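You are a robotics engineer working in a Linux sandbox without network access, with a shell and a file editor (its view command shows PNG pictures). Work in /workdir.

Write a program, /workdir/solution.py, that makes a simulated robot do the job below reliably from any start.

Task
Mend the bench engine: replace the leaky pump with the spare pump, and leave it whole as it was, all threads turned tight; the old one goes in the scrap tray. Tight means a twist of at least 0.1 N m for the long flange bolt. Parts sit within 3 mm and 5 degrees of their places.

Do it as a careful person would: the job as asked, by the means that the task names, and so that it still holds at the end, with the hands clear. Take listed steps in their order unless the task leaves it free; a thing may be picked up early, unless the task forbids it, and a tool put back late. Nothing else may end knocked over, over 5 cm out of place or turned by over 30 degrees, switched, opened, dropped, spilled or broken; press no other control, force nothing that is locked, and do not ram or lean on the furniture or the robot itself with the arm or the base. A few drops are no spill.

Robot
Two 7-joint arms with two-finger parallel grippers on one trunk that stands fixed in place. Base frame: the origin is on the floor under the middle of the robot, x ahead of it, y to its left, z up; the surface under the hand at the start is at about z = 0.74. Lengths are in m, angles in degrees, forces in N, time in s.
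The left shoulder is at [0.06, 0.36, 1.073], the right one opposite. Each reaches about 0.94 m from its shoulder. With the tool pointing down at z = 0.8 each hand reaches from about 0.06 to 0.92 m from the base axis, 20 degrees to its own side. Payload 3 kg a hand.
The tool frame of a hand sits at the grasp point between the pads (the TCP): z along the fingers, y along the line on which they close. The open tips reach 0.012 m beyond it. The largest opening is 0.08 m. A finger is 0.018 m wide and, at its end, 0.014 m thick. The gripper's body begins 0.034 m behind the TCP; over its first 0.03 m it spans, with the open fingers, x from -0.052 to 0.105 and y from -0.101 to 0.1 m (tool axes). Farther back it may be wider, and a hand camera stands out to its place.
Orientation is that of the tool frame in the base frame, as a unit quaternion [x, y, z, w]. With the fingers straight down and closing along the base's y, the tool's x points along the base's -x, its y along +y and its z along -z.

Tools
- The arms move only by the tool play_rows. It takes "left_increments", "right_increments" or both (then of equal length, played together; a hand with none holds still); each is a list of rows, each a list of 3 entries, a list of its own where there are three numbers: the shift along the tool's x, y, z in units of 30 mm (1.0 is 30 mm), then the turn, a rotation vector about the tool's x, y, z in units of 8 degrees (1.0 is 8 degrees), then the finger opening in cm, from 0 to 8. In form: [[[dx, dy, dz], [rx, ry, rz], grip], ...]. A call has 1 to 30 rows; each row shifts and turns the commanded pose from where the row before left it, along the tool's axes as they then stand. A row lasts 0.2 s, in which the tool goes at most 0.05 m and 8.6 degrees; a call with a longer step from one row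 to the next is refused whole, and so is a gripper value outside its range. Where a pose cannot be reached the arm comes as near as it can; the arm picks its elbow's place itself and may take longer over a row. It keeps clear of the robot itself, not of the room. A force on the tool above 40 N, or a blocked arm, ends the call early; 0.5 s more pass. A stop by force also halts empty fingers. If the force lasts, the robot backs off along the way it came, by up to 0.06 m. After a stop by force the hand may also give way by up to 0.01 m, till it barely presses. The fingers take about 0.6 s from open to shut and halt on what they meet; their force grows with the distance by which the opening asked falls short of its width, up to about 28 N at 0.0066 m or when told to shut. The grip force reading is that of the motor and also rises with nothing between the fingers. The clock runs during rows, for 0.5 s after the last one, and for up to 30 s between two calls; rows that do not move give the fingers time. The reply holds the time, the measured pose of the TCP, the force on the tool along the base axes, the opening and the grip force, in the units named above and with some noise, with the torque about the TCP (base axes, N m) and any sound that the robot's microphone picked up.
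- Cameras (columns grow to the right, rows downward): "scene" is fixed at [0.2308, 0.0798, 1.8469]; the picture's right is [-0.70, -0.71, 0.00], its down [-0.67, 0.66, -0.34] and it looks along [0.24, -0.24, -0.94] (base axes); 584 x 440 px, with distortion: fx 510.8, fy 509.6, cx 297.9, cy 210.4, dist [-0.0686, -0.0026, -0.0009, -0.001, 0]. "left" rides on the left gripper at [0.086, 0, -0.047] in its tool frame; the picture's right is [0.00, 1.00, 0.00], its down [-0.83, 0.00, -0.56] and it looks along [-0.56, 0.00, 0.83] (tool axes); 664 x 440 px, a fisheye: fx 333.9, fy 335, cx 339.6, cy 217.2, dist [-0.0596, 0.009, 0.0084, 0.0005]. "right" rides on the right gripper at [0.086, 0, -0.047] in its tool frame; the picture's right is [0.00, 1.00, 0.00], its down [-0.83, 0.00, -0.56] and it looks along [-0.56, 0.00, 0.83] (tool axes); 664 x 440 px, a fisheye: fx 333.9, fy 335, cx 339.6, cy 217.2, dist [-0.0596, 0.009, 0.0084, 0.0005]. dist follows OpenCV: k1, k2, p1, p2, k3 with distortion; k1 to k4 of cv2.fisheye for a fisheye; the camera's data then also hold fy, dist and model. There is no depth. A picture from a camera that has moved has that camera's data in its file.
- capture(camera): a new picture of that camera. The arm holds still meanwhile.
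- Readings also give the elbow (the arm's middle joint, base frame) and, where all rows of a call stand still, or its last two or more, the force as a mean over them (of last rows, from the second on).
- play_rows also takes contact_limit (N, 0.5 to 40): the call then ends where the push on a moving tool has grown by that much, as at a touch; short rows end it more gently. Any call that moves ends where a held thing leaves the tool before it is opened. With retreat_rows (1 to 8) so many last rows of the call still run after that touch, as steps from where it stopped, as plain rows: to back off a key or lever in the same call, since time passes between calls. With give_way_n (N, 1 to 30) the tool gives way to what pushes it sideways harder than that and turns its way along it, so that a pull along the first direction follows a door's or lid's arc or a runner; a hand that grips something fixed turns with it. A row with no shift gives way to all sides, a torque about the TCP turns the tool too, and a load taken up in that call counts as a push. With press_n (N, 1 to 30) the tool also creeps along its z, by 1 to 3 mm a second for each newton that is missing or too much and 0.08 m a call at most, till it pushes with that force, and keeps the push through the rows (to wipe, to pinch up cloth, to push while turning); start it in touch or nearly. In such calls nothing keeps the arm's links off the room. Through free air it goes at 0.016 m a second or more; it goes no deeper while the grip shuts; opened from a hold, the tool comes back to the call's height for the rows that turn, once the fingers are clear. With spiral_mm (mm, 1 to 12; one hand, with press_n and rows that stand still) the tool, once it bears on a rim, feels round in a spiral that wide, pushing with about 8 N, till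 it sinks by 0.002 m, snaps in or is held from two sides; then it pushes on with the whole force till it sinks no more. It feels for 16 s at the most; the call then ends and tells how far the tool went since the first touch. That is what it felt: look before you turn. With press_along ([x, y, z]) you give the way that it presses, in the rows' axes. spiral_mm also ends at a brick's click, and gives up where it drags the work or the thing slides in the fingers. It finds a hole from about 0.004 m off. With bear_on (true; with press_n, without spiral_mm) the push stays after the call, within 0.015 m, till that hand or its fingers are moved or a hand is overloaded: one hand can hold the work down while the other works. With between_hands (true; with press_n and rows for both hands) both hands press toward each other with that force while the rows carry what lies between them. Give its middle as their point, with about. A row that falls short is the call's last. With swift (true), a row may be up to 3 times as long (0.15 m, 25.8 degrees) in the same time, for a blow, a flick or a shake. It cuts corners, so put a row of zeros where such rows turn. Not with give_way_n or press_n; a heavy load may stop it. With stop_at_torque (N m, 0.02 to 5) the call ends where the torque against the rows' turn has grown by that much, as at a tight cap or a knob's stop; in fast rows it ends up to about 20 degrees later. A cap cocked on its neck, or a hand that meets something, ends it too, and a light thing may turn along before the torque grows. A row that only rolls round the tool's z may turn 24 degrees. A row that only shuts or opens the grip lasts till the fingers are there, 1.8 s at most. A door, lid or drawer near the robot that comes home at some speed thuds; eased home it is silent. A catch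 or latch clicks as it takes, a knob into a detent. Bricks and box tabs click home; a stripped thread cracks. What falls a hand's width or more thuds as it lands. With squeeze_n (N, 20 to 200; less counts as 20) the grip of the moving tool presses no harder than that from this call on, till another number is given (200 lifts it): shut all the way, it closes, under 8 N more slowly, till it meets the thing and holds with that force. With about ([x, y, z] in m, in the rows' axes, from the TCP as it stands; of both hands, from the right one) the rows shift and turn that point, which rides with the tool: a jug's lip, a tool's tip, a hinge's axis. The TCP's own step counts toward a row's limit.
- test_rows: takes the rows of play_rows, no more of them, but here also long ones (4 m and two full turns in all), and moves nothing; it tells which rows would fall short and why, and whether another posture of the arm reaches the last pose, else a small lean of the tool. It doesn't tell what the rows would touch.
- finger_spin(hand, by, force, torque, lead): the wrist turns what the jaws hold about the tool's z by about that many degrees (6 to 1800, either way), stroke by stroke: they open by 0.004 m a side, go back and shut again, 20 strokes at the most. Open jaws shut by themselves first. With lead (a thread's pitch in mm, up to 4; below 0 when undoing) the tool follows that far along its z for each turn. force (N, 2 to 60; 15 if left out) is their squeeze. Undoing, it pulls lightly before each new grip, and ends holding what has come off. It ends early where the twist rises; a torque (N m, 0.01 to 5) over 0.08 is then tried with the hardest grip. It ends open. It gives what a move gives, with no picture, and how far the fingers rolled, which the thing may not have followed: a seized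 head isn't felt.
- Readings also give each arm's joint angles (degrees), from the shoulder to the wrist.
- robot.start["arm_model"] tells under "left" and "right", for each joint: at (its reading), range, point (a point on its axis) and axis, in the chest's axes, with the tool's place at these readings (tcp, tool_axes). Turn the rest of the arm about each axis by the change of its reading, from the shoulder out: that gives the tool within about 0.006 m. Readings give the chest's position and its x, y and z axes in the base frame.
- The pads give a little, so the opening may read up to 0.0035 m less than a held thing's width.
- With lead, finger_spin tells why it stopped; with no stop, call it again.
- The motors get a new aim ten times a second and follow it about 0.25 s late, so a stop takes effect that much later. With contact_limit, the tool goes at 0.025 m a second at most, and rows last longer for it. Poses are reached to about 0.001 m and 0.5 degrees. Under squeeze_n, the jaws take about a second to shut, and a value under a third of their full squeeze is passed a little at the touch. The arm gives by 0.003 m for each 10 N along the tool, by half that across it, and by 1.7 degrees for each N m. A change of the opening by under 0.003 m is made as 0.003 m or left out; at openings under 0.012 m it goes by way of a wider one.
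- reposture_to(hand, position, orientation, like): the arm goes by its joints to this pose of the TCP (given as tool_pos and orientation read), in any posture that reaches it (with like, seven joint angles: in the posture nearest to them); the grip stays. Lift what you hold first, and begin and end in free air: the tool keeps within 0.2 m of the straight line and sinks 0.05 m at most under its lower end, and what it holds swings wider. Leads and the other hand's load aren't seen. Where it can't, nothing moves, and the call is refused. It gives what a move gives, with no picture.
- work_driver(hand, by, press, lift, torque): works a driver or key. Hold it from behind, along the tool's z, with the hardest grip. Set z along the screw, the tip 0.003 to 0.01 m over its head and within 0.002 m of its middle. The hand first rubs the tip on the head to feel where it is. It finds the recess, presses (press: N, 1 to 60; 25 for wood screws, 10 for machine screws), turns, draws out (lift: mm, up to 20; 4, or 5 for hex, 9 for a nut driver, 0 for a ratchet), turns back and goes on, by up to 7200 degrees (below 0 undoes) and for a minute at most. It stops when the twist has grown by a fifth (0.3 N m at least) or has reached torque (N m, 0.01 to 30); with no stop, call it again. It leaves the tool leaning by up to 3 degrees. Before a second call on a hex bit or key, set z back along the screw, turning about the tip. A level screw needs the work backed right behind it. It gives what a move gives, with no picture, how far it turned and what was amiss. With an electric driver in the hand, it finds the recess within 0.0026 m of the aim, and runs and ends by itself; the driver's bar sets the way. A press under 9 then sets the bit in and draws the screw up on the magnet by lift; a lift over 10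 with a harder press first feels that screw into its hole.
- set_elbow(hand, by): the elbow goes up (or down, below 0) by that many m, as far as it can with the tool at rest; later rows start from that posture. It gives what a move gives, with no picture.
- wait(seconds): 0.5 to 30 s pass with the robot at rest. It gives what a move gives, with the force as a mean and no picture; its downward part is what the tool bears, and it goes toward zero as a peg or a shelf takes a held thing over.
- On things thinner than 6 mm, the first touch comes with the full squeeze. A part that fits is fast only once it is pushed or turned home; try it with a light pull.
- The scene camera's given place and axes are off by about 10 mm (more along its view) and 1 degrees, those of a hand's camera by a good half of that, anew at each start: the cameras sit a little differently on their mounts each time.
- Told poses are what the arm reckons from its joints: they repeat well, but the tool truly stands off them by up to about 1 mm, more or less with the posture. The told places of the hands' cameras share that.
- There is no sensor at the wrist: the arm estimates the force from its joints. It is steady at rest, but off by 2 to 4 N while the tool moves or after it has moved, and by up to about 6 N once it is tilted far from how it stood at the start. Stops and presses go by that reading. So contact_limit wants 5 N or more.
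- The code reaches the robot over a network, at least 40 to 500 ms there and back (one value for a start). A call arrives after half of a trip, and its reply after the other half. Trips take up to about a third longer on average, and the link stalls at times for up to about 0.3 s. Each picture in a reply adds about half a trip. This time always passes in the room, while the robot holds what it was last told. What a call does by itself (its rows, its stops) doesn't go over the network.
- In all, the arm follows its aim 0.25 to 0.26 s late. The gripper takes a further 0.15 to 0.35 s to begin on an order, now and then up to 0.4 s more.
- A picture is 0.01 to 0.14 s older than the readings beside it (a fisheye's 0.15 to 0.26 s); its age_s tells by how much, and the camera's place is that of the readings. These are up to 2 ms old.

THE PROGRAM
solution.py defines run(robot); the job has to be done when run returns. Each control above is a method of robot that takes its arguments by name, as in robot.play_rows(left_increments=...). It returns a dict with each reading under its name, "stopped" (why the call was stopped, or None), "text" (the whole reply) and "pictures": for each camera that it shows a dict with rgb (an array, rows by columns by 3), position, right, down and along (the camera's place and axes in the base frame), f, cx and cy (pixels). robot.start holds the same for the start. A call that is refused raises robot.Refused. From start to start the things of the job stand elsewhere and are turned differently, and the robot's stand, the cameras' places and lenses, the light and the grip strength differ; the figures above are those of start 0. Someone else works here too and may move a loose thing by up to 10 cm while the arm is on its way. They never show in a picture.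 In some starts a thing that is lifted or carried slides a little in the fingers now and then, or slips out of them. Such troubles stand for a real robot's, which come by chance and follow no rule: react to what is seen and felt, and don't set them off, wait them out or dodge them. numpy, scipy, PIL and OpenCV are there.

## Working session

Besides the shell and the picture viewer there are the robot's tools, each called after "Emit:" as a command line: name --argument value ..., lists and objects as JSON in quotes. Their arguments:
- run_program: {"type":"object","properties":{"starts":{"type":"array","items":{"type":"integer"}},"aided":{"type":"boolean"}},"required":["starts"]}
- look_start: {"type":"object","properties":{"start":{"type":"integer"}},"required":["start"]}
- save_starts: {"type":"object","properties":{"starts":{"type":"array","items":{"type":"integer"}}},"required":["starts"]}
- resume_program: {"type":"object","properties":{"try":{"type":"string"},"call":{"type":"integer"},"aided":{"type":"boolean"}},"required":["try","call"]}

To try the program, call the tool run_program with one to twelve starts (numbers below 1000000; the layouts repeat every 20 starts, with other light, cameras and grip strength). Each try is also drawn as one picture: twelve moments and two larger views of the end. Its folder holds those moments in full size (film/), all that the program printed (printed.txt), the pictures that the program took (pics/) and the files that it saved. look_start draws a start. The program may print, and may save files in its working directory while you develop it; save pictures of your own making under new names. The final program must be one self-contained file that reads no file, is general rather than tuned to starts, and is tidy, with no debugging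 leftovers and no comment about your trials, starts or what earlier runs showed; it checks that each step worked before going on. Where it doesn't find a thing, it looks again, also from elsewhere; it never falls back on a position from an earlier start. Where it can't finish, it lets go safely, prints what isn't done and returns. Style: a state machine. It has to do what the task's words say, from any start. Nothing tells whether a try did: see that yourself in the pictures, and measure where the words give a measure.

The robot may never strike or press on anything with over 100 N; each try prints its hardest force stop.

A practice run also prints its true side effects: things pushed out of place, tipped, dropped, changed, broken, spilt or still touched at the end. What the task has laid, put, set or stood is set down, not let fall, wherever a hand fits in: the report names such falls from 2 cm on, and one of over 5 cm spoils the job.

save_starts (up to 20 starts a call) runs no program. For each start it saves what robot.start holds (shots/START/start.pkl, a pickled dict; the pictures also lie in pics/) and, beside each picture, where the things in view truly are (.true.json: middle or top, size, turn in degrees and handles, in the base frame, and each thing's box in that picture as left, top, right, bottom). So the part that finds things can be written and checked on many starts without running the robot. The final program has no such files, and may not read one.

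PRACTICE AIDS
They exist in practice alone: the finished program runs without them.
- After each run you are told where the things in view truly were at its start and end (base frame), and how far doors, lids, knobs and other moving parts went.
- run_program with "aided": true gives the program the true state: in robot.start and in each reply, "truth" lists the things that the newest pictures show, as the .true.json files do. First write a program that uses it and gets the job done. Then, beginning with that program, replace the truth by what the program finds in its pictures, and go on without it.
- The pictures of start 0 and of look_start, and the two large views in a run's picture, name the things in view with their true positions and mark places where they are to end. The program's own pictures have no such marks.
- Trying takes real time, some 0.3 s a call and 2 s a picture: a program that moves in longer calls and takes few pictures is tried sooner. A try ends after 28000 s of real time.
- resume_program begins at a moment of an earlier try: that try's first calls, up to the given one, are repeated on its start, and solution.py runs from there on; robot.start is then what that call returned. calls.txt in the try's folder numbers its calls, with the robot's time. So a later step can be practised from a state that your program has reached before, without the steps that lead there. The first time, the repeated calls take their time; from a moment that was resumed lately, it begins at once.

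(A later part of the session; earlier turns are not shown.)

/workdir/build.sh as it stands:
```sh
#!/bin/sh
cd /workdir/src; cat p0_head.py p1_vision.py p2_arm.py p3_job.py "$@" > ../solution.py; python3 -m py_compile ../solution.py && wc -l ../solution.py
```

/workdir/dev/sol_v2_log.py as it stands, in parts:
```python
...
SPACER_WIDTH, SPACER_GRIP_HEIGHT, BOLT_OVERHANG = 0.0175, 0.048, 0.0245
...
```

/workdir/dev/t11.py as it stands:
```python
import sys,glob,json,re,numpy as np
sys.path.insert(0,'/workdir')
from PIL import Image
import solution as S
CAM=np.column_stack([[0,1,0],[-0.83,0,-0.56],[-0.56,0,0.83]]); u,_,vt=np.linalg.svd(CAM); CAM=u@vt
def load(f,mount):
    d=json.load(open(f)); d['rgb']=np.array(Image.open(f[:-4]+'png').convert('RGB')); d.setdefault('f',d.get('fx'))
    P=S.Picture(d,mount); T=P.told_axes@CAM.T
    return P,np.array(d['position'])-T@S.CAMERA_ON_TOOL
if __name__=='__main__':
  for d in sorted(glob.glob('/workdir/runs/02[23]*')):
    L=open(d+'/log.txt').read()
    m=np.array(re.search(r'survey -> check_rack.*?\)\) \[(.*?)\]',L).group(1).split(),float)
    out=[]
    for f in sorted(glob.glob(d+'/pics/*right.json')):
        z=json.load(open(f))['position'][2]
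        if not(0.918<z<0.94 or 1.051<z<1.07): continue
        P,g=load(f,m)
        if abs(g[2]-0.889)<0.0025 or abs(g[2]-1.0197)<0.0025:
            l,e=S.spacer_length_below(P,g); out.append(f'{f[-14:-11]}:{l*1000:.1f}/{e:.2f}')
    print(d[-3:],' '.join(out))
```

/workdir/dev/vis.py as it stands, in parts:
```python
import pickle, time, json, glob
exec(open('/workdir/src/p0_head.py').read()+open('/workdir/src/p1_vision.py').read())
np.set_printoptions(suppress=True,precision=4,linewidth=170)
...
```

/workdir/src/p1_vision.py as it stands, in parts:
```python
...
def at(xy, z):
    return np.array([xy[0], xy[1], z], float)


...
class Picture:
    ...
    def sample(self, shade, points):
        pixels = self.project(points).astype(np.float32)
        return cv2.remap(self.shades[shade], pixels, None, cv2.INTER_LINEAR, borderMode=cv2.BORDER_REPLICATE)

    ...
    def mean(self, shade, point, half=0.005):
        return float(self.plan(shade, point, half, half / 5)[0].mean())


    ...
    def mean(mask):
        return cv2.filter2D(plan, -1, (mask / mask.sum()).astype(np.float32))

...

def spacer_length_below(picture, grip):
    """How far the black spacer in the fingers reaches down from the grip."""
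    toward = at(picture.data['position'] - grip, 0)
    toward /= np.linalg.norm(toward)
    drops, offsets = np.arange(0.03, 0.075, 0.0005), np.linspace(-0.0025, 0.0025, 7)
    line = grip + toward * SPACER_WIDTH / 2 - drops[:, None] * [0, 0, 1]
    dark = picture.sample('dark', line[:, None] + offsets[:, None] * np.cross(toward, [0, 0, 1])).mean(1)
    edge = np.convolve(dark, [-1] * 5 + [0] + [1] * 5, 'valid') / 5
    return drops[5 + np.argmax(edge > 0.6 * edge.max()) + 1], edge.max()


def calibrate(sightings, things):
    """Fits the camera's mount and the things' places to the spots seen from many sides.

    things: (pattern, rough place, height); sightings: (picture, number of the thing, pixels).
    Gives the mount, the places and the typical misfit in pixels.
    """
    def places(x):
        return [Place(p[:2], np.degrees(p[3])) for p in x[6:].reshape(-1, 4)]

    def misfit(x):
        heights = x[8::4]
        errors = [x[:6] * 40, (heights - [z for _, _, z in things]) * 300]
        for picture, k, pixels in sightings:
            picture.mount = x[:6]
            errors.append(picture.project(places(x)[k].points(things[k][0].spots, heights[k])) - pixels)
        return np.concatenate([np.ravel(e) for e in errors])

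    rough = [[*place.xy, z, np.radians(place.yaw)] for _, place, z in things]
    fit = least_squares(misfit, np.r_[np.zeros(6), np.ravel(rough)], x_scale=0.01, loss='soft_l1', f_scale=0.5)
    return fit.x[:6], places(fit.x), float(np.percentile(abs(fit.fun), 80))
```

View /tmp/m.png

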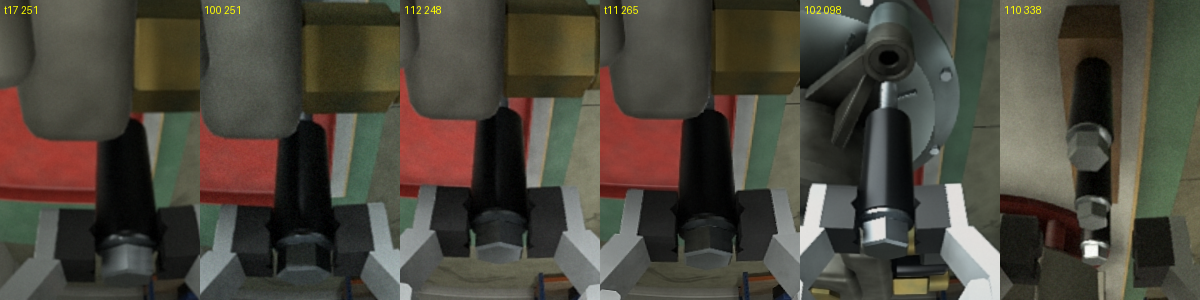

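```bash
cd /workdir; python3 - <<'E'
s=open('src/p1_vision.py').read()
a=s.index("def spacer_length_below"); b=s.index("def calibrate(")
s=s[:a]+'''def spacer_ends_at(picture, foot):
    """Tells whether the black spacer in the fingers ends at that point, with the bright bolt under it."""
    toward = at(picture.data['position'] - foot, 0)
    toward /= np.linalg.norm(toward)
    line = foot + toward * SPACER_WIDTH / 2 + np.linspace(0.006, -0.005, 12)[:, None] * [0, 0, 1]
    across = np.linspace(-0.0025, 0.0025, 7)[:, None] * np.cross(toward, [0, 0, 1])
    dark = picture.sample('dark', line[:, None] + across).mean(1)
    return dark[:3].mean() - dark[-3:].mean()


'''+s[b:]
open('src/p1_vision.py','w').write(s)
s=open('dev/t11.py').read()
s=s.replace("l,e=S.spacer_length_below(P,g); out.append(f'{f[-14:-11]}:{l*1000:.1f}/{e:.2f}')","out.append(f[-14:-11]+':'+'/'.join(f'{S.spacer_ends_at(P,g-[0,0,0.048-k]):.2f}' for k in (0,0.004,0.007)))")
open('dev/t11.py','w').write(s)
E
./build.sh; python3 dev/t11.py
```

```text
913 ../solution.py
t11 122:1.30/0.83/0.04 192:1.16/0.82/0.03 265:1.27/1.20/0.49 348:1.39/0.92/-0.02 394:1.96/1.44/0.17 434:1.71/0.88/0.13
t13 179:0.92/0.45/-0.00 260:1.73/1.29/0.03
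t14 123:1.21/0.77/0.02 197:0.94/0.55/-0.04 275:1.40/0.85/-0.08 361:1.33/0.42/0.03 404:1.40/1.17/0.03 447:1.63/1.48/0.41
t17 106:1.54/1.26/0.17 176:0.96/0.54/0.01 251:0.39/0.93/1.28 332:1.44/0.83/0.02 379:1.48/1.22/0.08 418:1.47/1.36/0.38
t18 131:1.25/0.77/0.05 202:1.10/0.49/-0.03 275:1.35/1.04/0.03 360:1.44/1.26/0.27 406:1.41/0.44/0.00 446:1.59/0.91/-0.03
rt4 130:1.28/0.54/0.06 201:0.99/0.52/0.01 281:1.35/0.63/-0.00 362:1.51/0.58/0.05 404:1.39/1.00/0.07 447:1.34/0.57/0.03
100 101:1.13/0.37/-0.04 175:1.10/0.08/-0.00 251:0.91/0.88/0.51 335:1.32/0.68/-0.02 376:1.20/0.38/-0.01 419:1.34/0.39/-0.08
102 098:0.74/0.30/-0.07 196:1.04/0.51/-0.01 270:1.26/1.03/-0.05 354:1.37/1.09/0.03 397:1.45/1.05/-0.04 439:0.78/0.57/-0.05
103 104:1.44/1.18/0.17 175:1.09/0.82/0.03 252:0.98/1.11/0.49 331:1.45/1.22/0.27 374:1.80/1.67/0.40 415:1.76/1.53/0.26
105 097:1.43/1.15/0.06 169:0.94/0.47/0.04 245:1.33/1.13/0.09 325:1.28/0.70/0.05 366:1.26/0.88/-0.02 409:1.32/0.98/0.03
106 104:1.56/1.04/0.14 173:0.99/0.43/-0.01 249:1.56/0.84/-0.01 328:1.37/1.05/0.01 371:1.40/0.41/-0.00 415:1.77/1.08/0.21
108 139:1.38/0.98/0.05 213:0.99/0.38/-0.04 286:0.05/0.02/0.04 368:1.32/0.91/0.04 409:1.36/0.99/0.03 451:1.31/0.96/0.01
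109 104:1.14/0.90/0.05 174:0.91/0.65/0.05 255:1.18/0.96/0.07 336:1.34/0.98/-0.01 376:1.26/0.66/-0.02 419:1.49/1.32/0.34
110 103:1.58/1.61/0.43 175:0.95/0.55/-0.04 253:1.42/1.47/0.24 338:-1.21/-0.70/-0.26 343:1.29/0.74/0.03 392:1.40/1.03/-0.03 435:1.73/1.79/0.48
112 101:1.03/0.38/-0.04 174:1.08/0.62/0.03 248:0.97/1.08/0.65 327:1.32/1.01/0.05 372:1.30/0.94/0.00 413:1.37/0.85/-0.03
116 106:0.96/0.49/-0.02 176:0.95/0.50/0.03 247:1.15/0.92/0.32 332:1.25/0.63/0.01 376:1.30/0.85/-0.01 416:1.29/0.45/-0.01
119 103:1.54/1.10/0.18 176:0.90/0.27/-0.01 252:1.44/0.98/0.02 334:1.36/0.99/0.02 376:1.38/0.48/-0.02 416:1.83/1.22/0.18
133 175:1.05/0.73/-0.04 249:0.94/1.01/0.48
```

```bash
cd /workdir; python3 - <<'E'
from PIL import Image, ImageDraw
import glob,json
fs=['runs/023_start108/pics/346_right.png']
for d in ['023_start100','023_start103','023_start112']:
    c=[f[:-4]+'png' for f in sorted(glob.glob(f'runs/{d}/pics/*right.json')) if abs(json.load(open(f))['position'][2]-0.9605)<0.002]
    fs.append(c[-1])
M=Image.new('RGB',(1328,880))
for k,f in enumerate(fs): M.paste(Image.open(f),(k%2*664,k//2*440))
M.save('/tmp/m.png')
E
```

```text
(no output)
```

View /tmp/m.png

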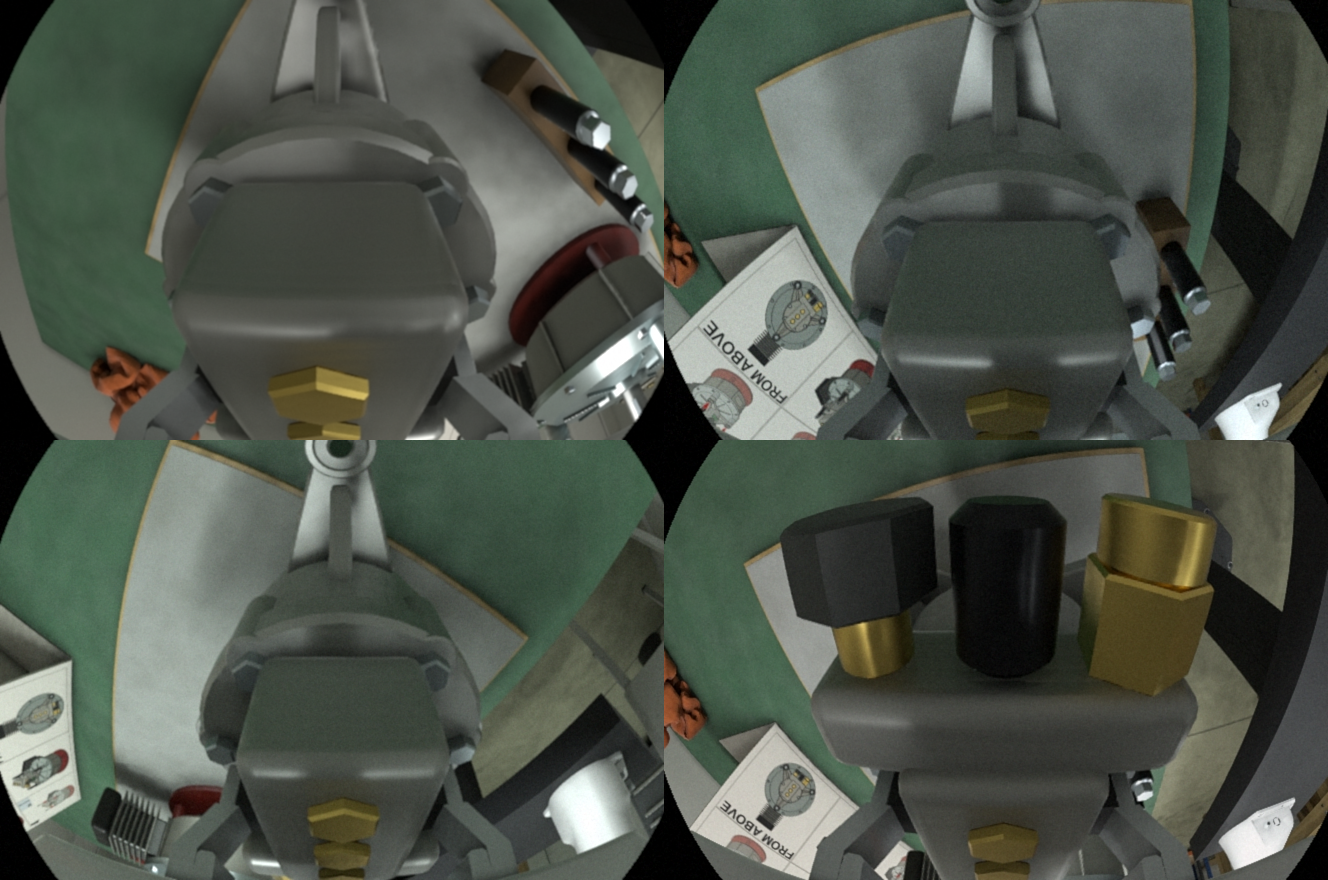

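```bash
cd /workdir; ls; cat build.sh; wc -l src/*; cat src/p0_head.py
```

```text
__pycache__
build.sh
dev
pics
runs
shots
solution.py
src
start0
#!/bin/sh
cd /workdir/src; cat p0_head.py p1_vision.py p2_arm.py p3_job.py "$@" > ../solution.py; python3 -m py_compile ../solution.py && wc -l ../solution.py
   18 src/dev_e15.py
   24 src/dev_e16.py
   18 src/dev_e17.py
   14 src/dev_e18.py
   37 src/dev_e19.py
   31 src/dev_log.py
   56 src/p0_head.py
  198 src/p1_vision.py
  144 src/p2_arm.py
  515 src/p3_job.py
 1055 total
"""Replace the bench engine's leaky pump by the spare one.

The right hand undoes the three flange bolts with its fingers and stands each, with its spacer, in
the rack. The left hand takes the leaky pump to the scrap tray. The right hand sets the spare pump
on the shaft, puts spacers and bolts back and turns the bolts tight. Lengths are in m, angles in
degrees, forces in N.
"""
from dataclasses import dataclass

import cv2
import numpy as np
from scipy.optimize import least_squares
from scipy.spatial.transform import Rotation

# Heights in the base frame.
BOARD, TRAY_FLOOR, TRAY_RIM, RACK_TOP, POST_TOP = 0.752, 0.756, 0.782, 0.791, 0.907
CLEAR = 1.11                # from here up the tool, with a bolt hanging from it, passes over all
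PUMP_CLEAR = 1.065          # the same with a pump in the hand, over the bare engine

# A pump: x runs from its shaft to its long ear, z up from its foot.
PLUG_HEIGHT, FITTING_HEIGHT, PUMP_GRIP_HEIGHT = 0.1133, 0.098, 0.0955
PUMP_WIDTH = 0.044
BRASS_FITTING, BLACK_FITTINGS = (-0.066, 0.026), ((-0.064, 0.0), (-0.073, -0.025))

# A bolt and its spacer; drops are of the tool, from where shut fingers touch the tight bolt's head.
HEAD_TOUCH, HEAD_DROP, SPACER_DROP = 0.991, 0.004, 0.0205
THREAD_PITCH, THREAD_LENGTH = 0.00125, 0.0075
SPACER_WIDTH, SPACER_GRIP_HEIGHT, BOLT_OVERHANG = 0.0175, 0.048, 0.0245

TRAY_SIDE, RACK_ROOM = 0.255, 0.012
CAMERA_ON_TOOL = np.array([0.086, 0.0, -0.047])
LEFT_REST = (0.42, 0.54, 1.2)
RIGHT_SHOULDER, FOLDED_REACH = (0.06, -0.36), 0.33     # nearer than that, the arm swings its forearm inward

# Finger openings in cm.
ROUND_HEAD, ROUND_SPACER, ROUND_PUMP = 2.15, 2.8, 6.6


@dataclass
class Pattern:
    """Three like spots, in the axes of the thing that bears them."""
    spots: tuple
    radius: float
    shade: str
    least: float            # the contrast that each spot has at the least


PLUGS = Pattern(((-0.016, 0), (0.006, 0), (0.028, 0)), 0.0077, 'brass', 0.1)
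RACK_HOLES = Pattern(((-0.045, 0), (0, 0), (0.045, 0)), 0.005, 'dark', 0.25)
POST_HOLES = Pattern(((-0.05, -0.075), (-0.05, 0.075), (0.1, 0)), 0.004, 'dark', 0.25)


class Trouble(Exception):
    """The job can't go on."""
```

```bash
cd /workdir; cat src/p1_vision.py
```

```text
# ---------------------------------------------------------------- geometry

def heading(deg):
    return np.array([np.cos(np.radians(deg)), np.sin(np.radians(deg))])


def at(xy, z):
    return np.array([xy[0], xy[1], z], float)


def wrap(deg, period=360.0):
    return (deg + period / 2) % period - period / 2


def gap(a, b):
    """Level distance."""
    return float(np.hypot(a[0] - b[0], a[1] - b[1]))


@dataclass
class Place:
    """Where a thing stands and how it is turned."""
    xy: np.ndarray
    yaw: float

    def axes(self):
        return np.array([heading(self.yaw), heading(self.yaw + 90)])

    def world(self, local):
        return self.xy + np.asarray(local) @ self.axes()

    def local(self, world):
        return (np.asarray(world)[..., :2] - self.xy) @ self.axes().T

    def points(self, local, z):
        return np.array([at(p, z) for p in self.world(local)])


def fit_place(local, seen):
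    """The place that carries the local points nearest to the seen ones."""
    local, seen = np.asarray(local), np.asarray(seen)[:, :2]
    cross = (local - local.mean(0)).T @ (seen - seen.mean(0))
    yaw = np.degrees(np.arctan2(cross[0, 1] - cross[1, 0], np.trace(cross)))
    return Place(seen.mean(0) - Place(np.zeros(2), yaw).world(local.mean(0)), yaw)


# ---------------------------------------------------------------- seeing

class Picture:
    """A picture of a hand camera; mount is the camera's shift and turn off its told place."""

    def __init__(self, data, mount):
        self.data, self.mount = data, mount
        u, _, vt = np.linalg.svd(np.column_stack([data['right'], data['down'], data['along']]))
        self.told_axes = u @ vt
        logs = np.log(cv2.GaussianBlur(data['rgb'].astype(np.float32), (0, 0), 0.7) + 8)
        red, green, blue = np.moveaxis(logs, -1, 0)
        self.shades = {'brass': np.minimum(red, green) - blue, 'red': red - np.maximum(green, blue), 'dark': -red}

    def project(self, points):
        data = self.data
        eye = np.array(data['position']) + self.told_axes @ self.mount[:3]
        rays = (np.asarray(points) - eye) @ self.told_axes @ Rotation.from_rotvec(self.mount[3:]).as_matrix()
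        radial = np.hypot(rays[..., 0], rays[..., 1]) + 1e-12
        angle = np.minimum(np.arctan2(radial, rays[..., 2]), 1.5)
        scale = angle * np.polyval([*data['dist'][::-1], 1.0], angle ** 2) / radial
        return rays[..., :2] * scale[..., None] * [data['f'], data['fy']] + [data['cx'], data['cy']]

    def sample(self, shade, points):
        pixels = self.project(points).astype(np.float32)
        return cv2.remap(self.shades[shade], pixels, None, cv2.INTER_LINEAR, borderMode=cv2.BORDER_REPLICATE)

    def plan(self, shade, centre, half, step):
        """A shade of the picture laid onto the level plane through centre, and each cell's place."""
        ticks = np.arange(-round(half / step), round(half / step) + 1) * step
        cells = centre + np.stack(np.meshgrid(ticks, ticks, [0.0], indexing='ij'), -1)[:, :, 0]
        return self.sample(shade, cells), cells

    def mean(self, shade, point, half=0.005):
        return float(self.plan(shade, point, half, half / 5)[0].mean())


def spot_contrast(plan, radius):
    """By how much a disc of that radius, in cells, outdoes the highest quarter of its rim."""
    reach = int(np.ceil(1.75 * radius))
    a, b = np.mgrid[-reach:reach + 1, -reach:reach + 1]
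    off = np.hypot(a, b) / radius

    def mean(mask):
        return cv2.filter2D(plan, -1, (mask / mask.sum()).astype(np.float32))

    quarters = (a >= abs(b), -a >= abs(b), b >= abs(a), -b >= abs(a))
    return mean(off <= 0.75) - np.max([mean(q & (abs(off - 1.5) <= 0.25)) for q in quarters], 0)


def spot_middle(picture, pattern, guess):
    """The middle of the round spot near guess, or None if there is no clean one."""
    step = pattern.radius / 20
    plan, cells = picture.plan(pattern.shade, guess, 2.2 * pattern.radius, step)
    off = np.linalg.norm(cells - guess, axis=-1) / pattern.radius
    level = (np.median(plan[off < 0.6]) + np.median(plan[abs(off - 1.6) < 0.2])) / 2
    mask = cv2.morphologyEx((plan > level).astype(np.uint8), cv2.MORPH_OPEN, np.ones((5, 5)))
    labels = cv2.connectedComponents(mask)[1]
    core = labels[(off < 0.6) & (labels > 0)]
    if not len(core):
        return None
    spot = cells[labels == np.bincount(core).argmax()]
    area = len(spot) * step ** 2 / (np.pi * pattern.radius ** 2)
    narrow, wide = np.sqrt(np.linalg.eigvalsh(np.cov(spot[:, :2].T)))
    return spot.mean(0) if 0.45 < area < 1.9 and wide < 1.6 * narrow else None


def find_spots(picture, pattern, centre, half, yaws):
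    """The pattern's spots on the level of centre, within half of it and at one of the yaws, or None."""
    step = pattern.radius / 4
    reach = np.linalg.norm(pattern.spots, axis=1).max()
    plan, cells = picture.plan(pattern.shade, centre, half + reach + 2 * pattern.radius, step)
    contrast = spot_contrast(plan, 4)
    margin = int(np.ceil(reach / step))
    size = len(plan) - 2 * margin
    best, guesses = pattern.least, None
    for yaw in np.arange(*yaws, np.degrees(step / reach)):
        shifts = margin + np.round(Place(np.zeros(2), yaw).world(pattern.spots) / step).astype(int)
        score = np.min([contrast[i:i + size, j:j + size] for i, j in shifts], 0)
        cell = np.unravel_index(score.argmax(), score.shape)
        if score[cell] > best:
            best, guesses = score[cell], [cells[tuple(cell + shift)] for shift in shifts]
    if guesses is None:
        return None
    spots = [spot_middle(picture, pattern, guess) for guess in guesses]
    if any(spot is None for spot in spots):
        return None
    misfit = fit_place(pattern.spots, spots).local(spots) - pattern.spots
    return np.array(spots) if abs(misfit).max() < 0.003 else None


def find_pump(picture, near, half, foot):
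    """The place of a pump that stands at that height, or None. Its fittings tell its back."""
    plugs = find_spots(picture, PLUGS, at(near, foot + PLUG_HEIGHT), half, (0, 180))
    if plugs is None:
        return None

    def likeness(place):
        brass, *black = place.points([BRASS_FITTING, *BLACK_FITTINGS], foot + FITTING_HEIGHT)
        return 2 * picture.mean('brass', brass) + np.mean([picture.mean('dark', p) for p in black])

    return max((fit_place(PLUGS.spots, row) for row in (plugs, plugs[::-1])), key=likeness)


def find_tray(picture, near, half):
    """The place of the red tray, or None."""
    step = 0.003
    plan, cells = picture.plan('red', at(near, TRAY_RIM), half + 0.2, step)
    red = (plan > 0.5).astype(np.float32)
    offsets = np.stack(np.mgrid[-60:61, -60:61], -1) * step
    best, place = 0.45, None
    for yaw in np.arange(-45, 45, 3.0):
        out = abs(Place(np.zeros(2), yaw).local(offsets)).max(-1) - TRAY_SIDE / 2
        inside, outside = (out <= 0) & (out > -0.02), (out > 0) & (out < 0.02)
        score = cv2.filter2D(red, -1, (inside / inside.sum() - outside / outside.sum()).astype(np.float32))
        cell = np.unravel_index(score.argmax(), score.shape)
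        if score[cell] > best:
            best, place = score[cell], Place(cells[cell][:2], yaw)
    return place


def spacer_ends_at(picture, foot):
    """Tells whether the black spacer in the fingers ends at that point, with the bright bolt under it."""
    toward = at(picture.data['position'] - foot, 0)
    toward /= np.linalg.norm(toward)
    line = foot + toward * SPACER_WIDTH / 2 + np.linspace(0.006, -0.005, 12)[:, None] * [0, 0, 1]
    across = np.linspace(-0.0025, 0.0025, 7)[:, None] * np.cross(toward, [0, 0, 1])
    dark = picture.sample('dark', line[:, None] + across).mean(1)
    return dark[:3].mean() - dark[-3:].mean()


def calibrate(sightings, things):
    """Fits the camera's mount and the things' places to the spots seen from many sides.

    things: (pattern, rough place, height); sightings: (picture, number of the thing, pixels).
    Gives the mount, the places and the typical misfit in pixels.
    """
    def places(x):
        return [Place(p[:2], np.degrees(p[3])) for p in x[6:].reshape(-1, 4)]

    def misfit(x):
        heights = x[8::4]
        errors = [x[:6] * 40, (heights - [z for _, _, z in things]) * 300]
        for picture, k, pixels in sightings:
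            picture.mount = x[:6]
            errors.append(picture.project(places(x)[k].points(things[k][0].spots, heights[k])) - pixels)
        return np.concatenate([np.ravel(e) for e in errors])

    rough = [[*place.xy, z, np.radians(place.yaw)] for _, place, z in things]
    fit = least_squares(misfit, np.r_[np.zeros(6), np.ravel(rough)], x_scale=0.01, loss='soft_l1', f_scale=0.5)
    return fit.x[:6], places(fit.x), float(np.percentile(abs(fit.fun), 80))
```

```bash
cd /workdir; cat src/p2_arm.py
```

```text
# ---------------------------------------------------------------- moving

NOTHING = [0.0, 0.0, 0.0]


def tool_axes(yaw, pitch=0.0):
    """Fingers down; at yaw 0 they close along y and the camera looks ahead."""
    return Rotation.from_euler('ZY', [yaw, 180 + pitch], degrees=True).as_matrix()


def roll_rows(deg, grip, most=24.0):
    """Rows that roll the tool, counterclockwise as seen from above."""
    count = int(np.ceil(abs(deg) / most))
    return [[NOTHING, [0.0, 0.0, -deg / count / 8], grip]] * count


class Arm:
    """One arm, moved in the base frame."""

    def __init__(self, robot, hand):
        self.robot, self.hand, self.reply = robot, hand, robot.start
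        self.grip = min(8.0, 100 * self.width)
        self.aim, self.aim_axes = self.pos, self.axes
        self.pitch = 0.0
        self.load = None        # where and at what yaw the thing in the hand was taken

    def reading(self, name):
        return self.reply[f'{self.hand}_{name}']

    @property
    def pos(self):
        return np.array(self.reading('tool_pos'))

    @property
    def axes(self):
        return Rotation.from_quat(self.reading('orientation')).as_matrix()

    @property
    def width(self):
        return self.reading('gripper_width')

    @property
    def yaw(self):
        """In the range that the wrist covers without winding up."""
        return wrap(np.degrees(np.arctan2(-self.aim_axes[0, 1], self.aim_axes[1, 1])) - 60) + 60

    def holds(self, width, slack):
        return abs(self.width - width) < slack and self.reading('grip_force') > 10

    def play(self, rows, **limits):
        """Plays the rows; tells whether they ran to their end."""
        self.reply = self.robot.play_rows(**{f'{self.hand}_increments': rows}, **limits)
        self.grip = rows[-1][2]
        if self.reply['stopped']:
            self.aim, self.aim_axes = self.pos, self.axes
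            return False
        for shift, turn, _ in rows:
            self.aim = self.aim + self.aim_axes @ shift * 0.03
            self.aim_axes = self.aim_axes @ Rotation.from_rotvec(np.multiply(turn, 8), degrees=True).as_matrix()
        # The joints stick a little, so only a larger miss counts as a drift of the aim.
        miss = Rotation.from_matrix(self.axes.T @ self.aim_axes).as_rotvec()
        self.aim = self.pos + np.clip(self.aim - self.pos, -0.0006, 0.0006)
        self.aim_axes = self.axes @ Rotation.from_rotvec(np.clip(miss, -0.005, 0.005)).as_matrix()
        return True

    def jaws(self, opening):
        there = self.grip == opening and abs(100 * self.width - opening) < 0.15
        if not (there or self.play([[NOTHING, NOTHING, opening]])):
            self.play([[NOTHING, NOTHING, opening]])

    def move(self, pos, yaw=None, pitch=None, step=0.04, **limits):
        """Goes along a straight line; tells whether nothing stopped it."""
        yaw0, pitch0 = self.yaw, np.degrees(np.arcsin(self.aim_axes[2, 0]))
        yaw = yaw0 if yaw is None else wrap(yaw - 60) + 60
        self.pitch = pitch = self.pitch if pitch is None else pitch
        way, axes, rows = pos - self.aim, self.aim_axes, []
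        count = int(np.ceil(max(np.linalg.norm(way) / step, np.hypot(yaw - yaw0, pitch - pitch0) / 7.5, 1)))
        for part in np.arange(1, count + 1) / count:
            ahead = tool_axes(yaw0 + part * (yaw - yaw0), pitch0 + part * (pitch - pitch0))
            turn = Rotation.from_matrix(axes.T @ ahead).as_rotvec(degrees=True)
            rows.append([(axes.T @ way / count / 0.03).tolist(), (turn / 8).tolist(), self.grip])
            axes = ahead
        return all(self.play(rows[i:i + 30], **limits) for i in range(0, count, 30))

    def rise(self, by, **how):
        return self.move(self.aim + [0, 0, by], **how)

    def travel(self, pos, yaw, pitch=0.0, clear=CLEAR, step=0.04):
        """Goes up, over and down; tells whether nothing stopped it."""
        if self.pos[2] < clear - 0.02 and not self.move(at(self.aim, clear), step=step):
            return False
        if not self.move(at(pos, max(pos[2], clear)), yaw, pitch, step):
            return False
        return pos[2] > clear - 0.002 or self.move(pos, yaw, pitch, min(step, 0.025))

    def settle(self, pos, yaw):
        """Makes good what the last move missed; tells whether the tool is there."""
        for _ in range(2):
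            if np.linalg.norm(self.pos - pos) > 0.0009 or abs(wrap(self.yaw - yaw)) > 0.5:
                self.move(pos, yaw, step=0.01, contact_limit=12)
        return np.linalg.norm(self.pos - pos) < 0.004

    def hover(self, pos, yaw, opening, pitch=0.0):
        """Brings the empty fingers, at that opening, to pos from above."""
        if gap(self.pos, pos) > 0.012:
            self.travel(at(pos, CLEAR), yaw, pitch)
        elif self.pos[2] < pos[2] - 0.002:
            self.move(at(self.aim, pos[2]), step=0.02)
        self.jaws(opening)
        if not (self.move(pos, yaw, pitch, 0.025) and self.settle(pos, yaw)):
            raise Trouble(f'the {self.hand} hand cannot get to {np.round(pos, 3)}')

    def lower(self, z, push=6, step=0.003):
        """Goes straight down to z or to a touch, and gives the height reached.

        The force reading is rough, so a touch counts only when a second try gets no further.
        """
        for _ in range(6):
            before = self.pos[2]
            if self.move(at(self.aim, z), step=step, contact_limit=push) or before - self.pos[2] < 0.001:
                break
            if self.pos[2] < z + 0.001:
                break
        return self.pos[2]

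    def raise_elbow(self):
        self.move(at(self.aim, CLEAR))
        self.reply = self.robot.set_elbow(hand=self.hand, by=0.3)
        self.aim, self.aim_axes = self.pos, self.axes

    def put_back(self):
        """Sets what is in the hand down where it was taken, and lets go."""
        pos, yaw = self.load
        if self.width > 0.005 and self.reading('grip_force') > 10:
            if gap(self.pos, pos) > 0.004:
                self.travel(pos + [0, 0, 0.05], yaw, self.pitch, step=0.02)
            self.lower(pos[2] - 0.003, push=10)
        self.release()

    def release(self):
        self.jaws(ROUND_PUMP if self.width > 0.035 else ROUND_SPACER)
        self.load = None
```

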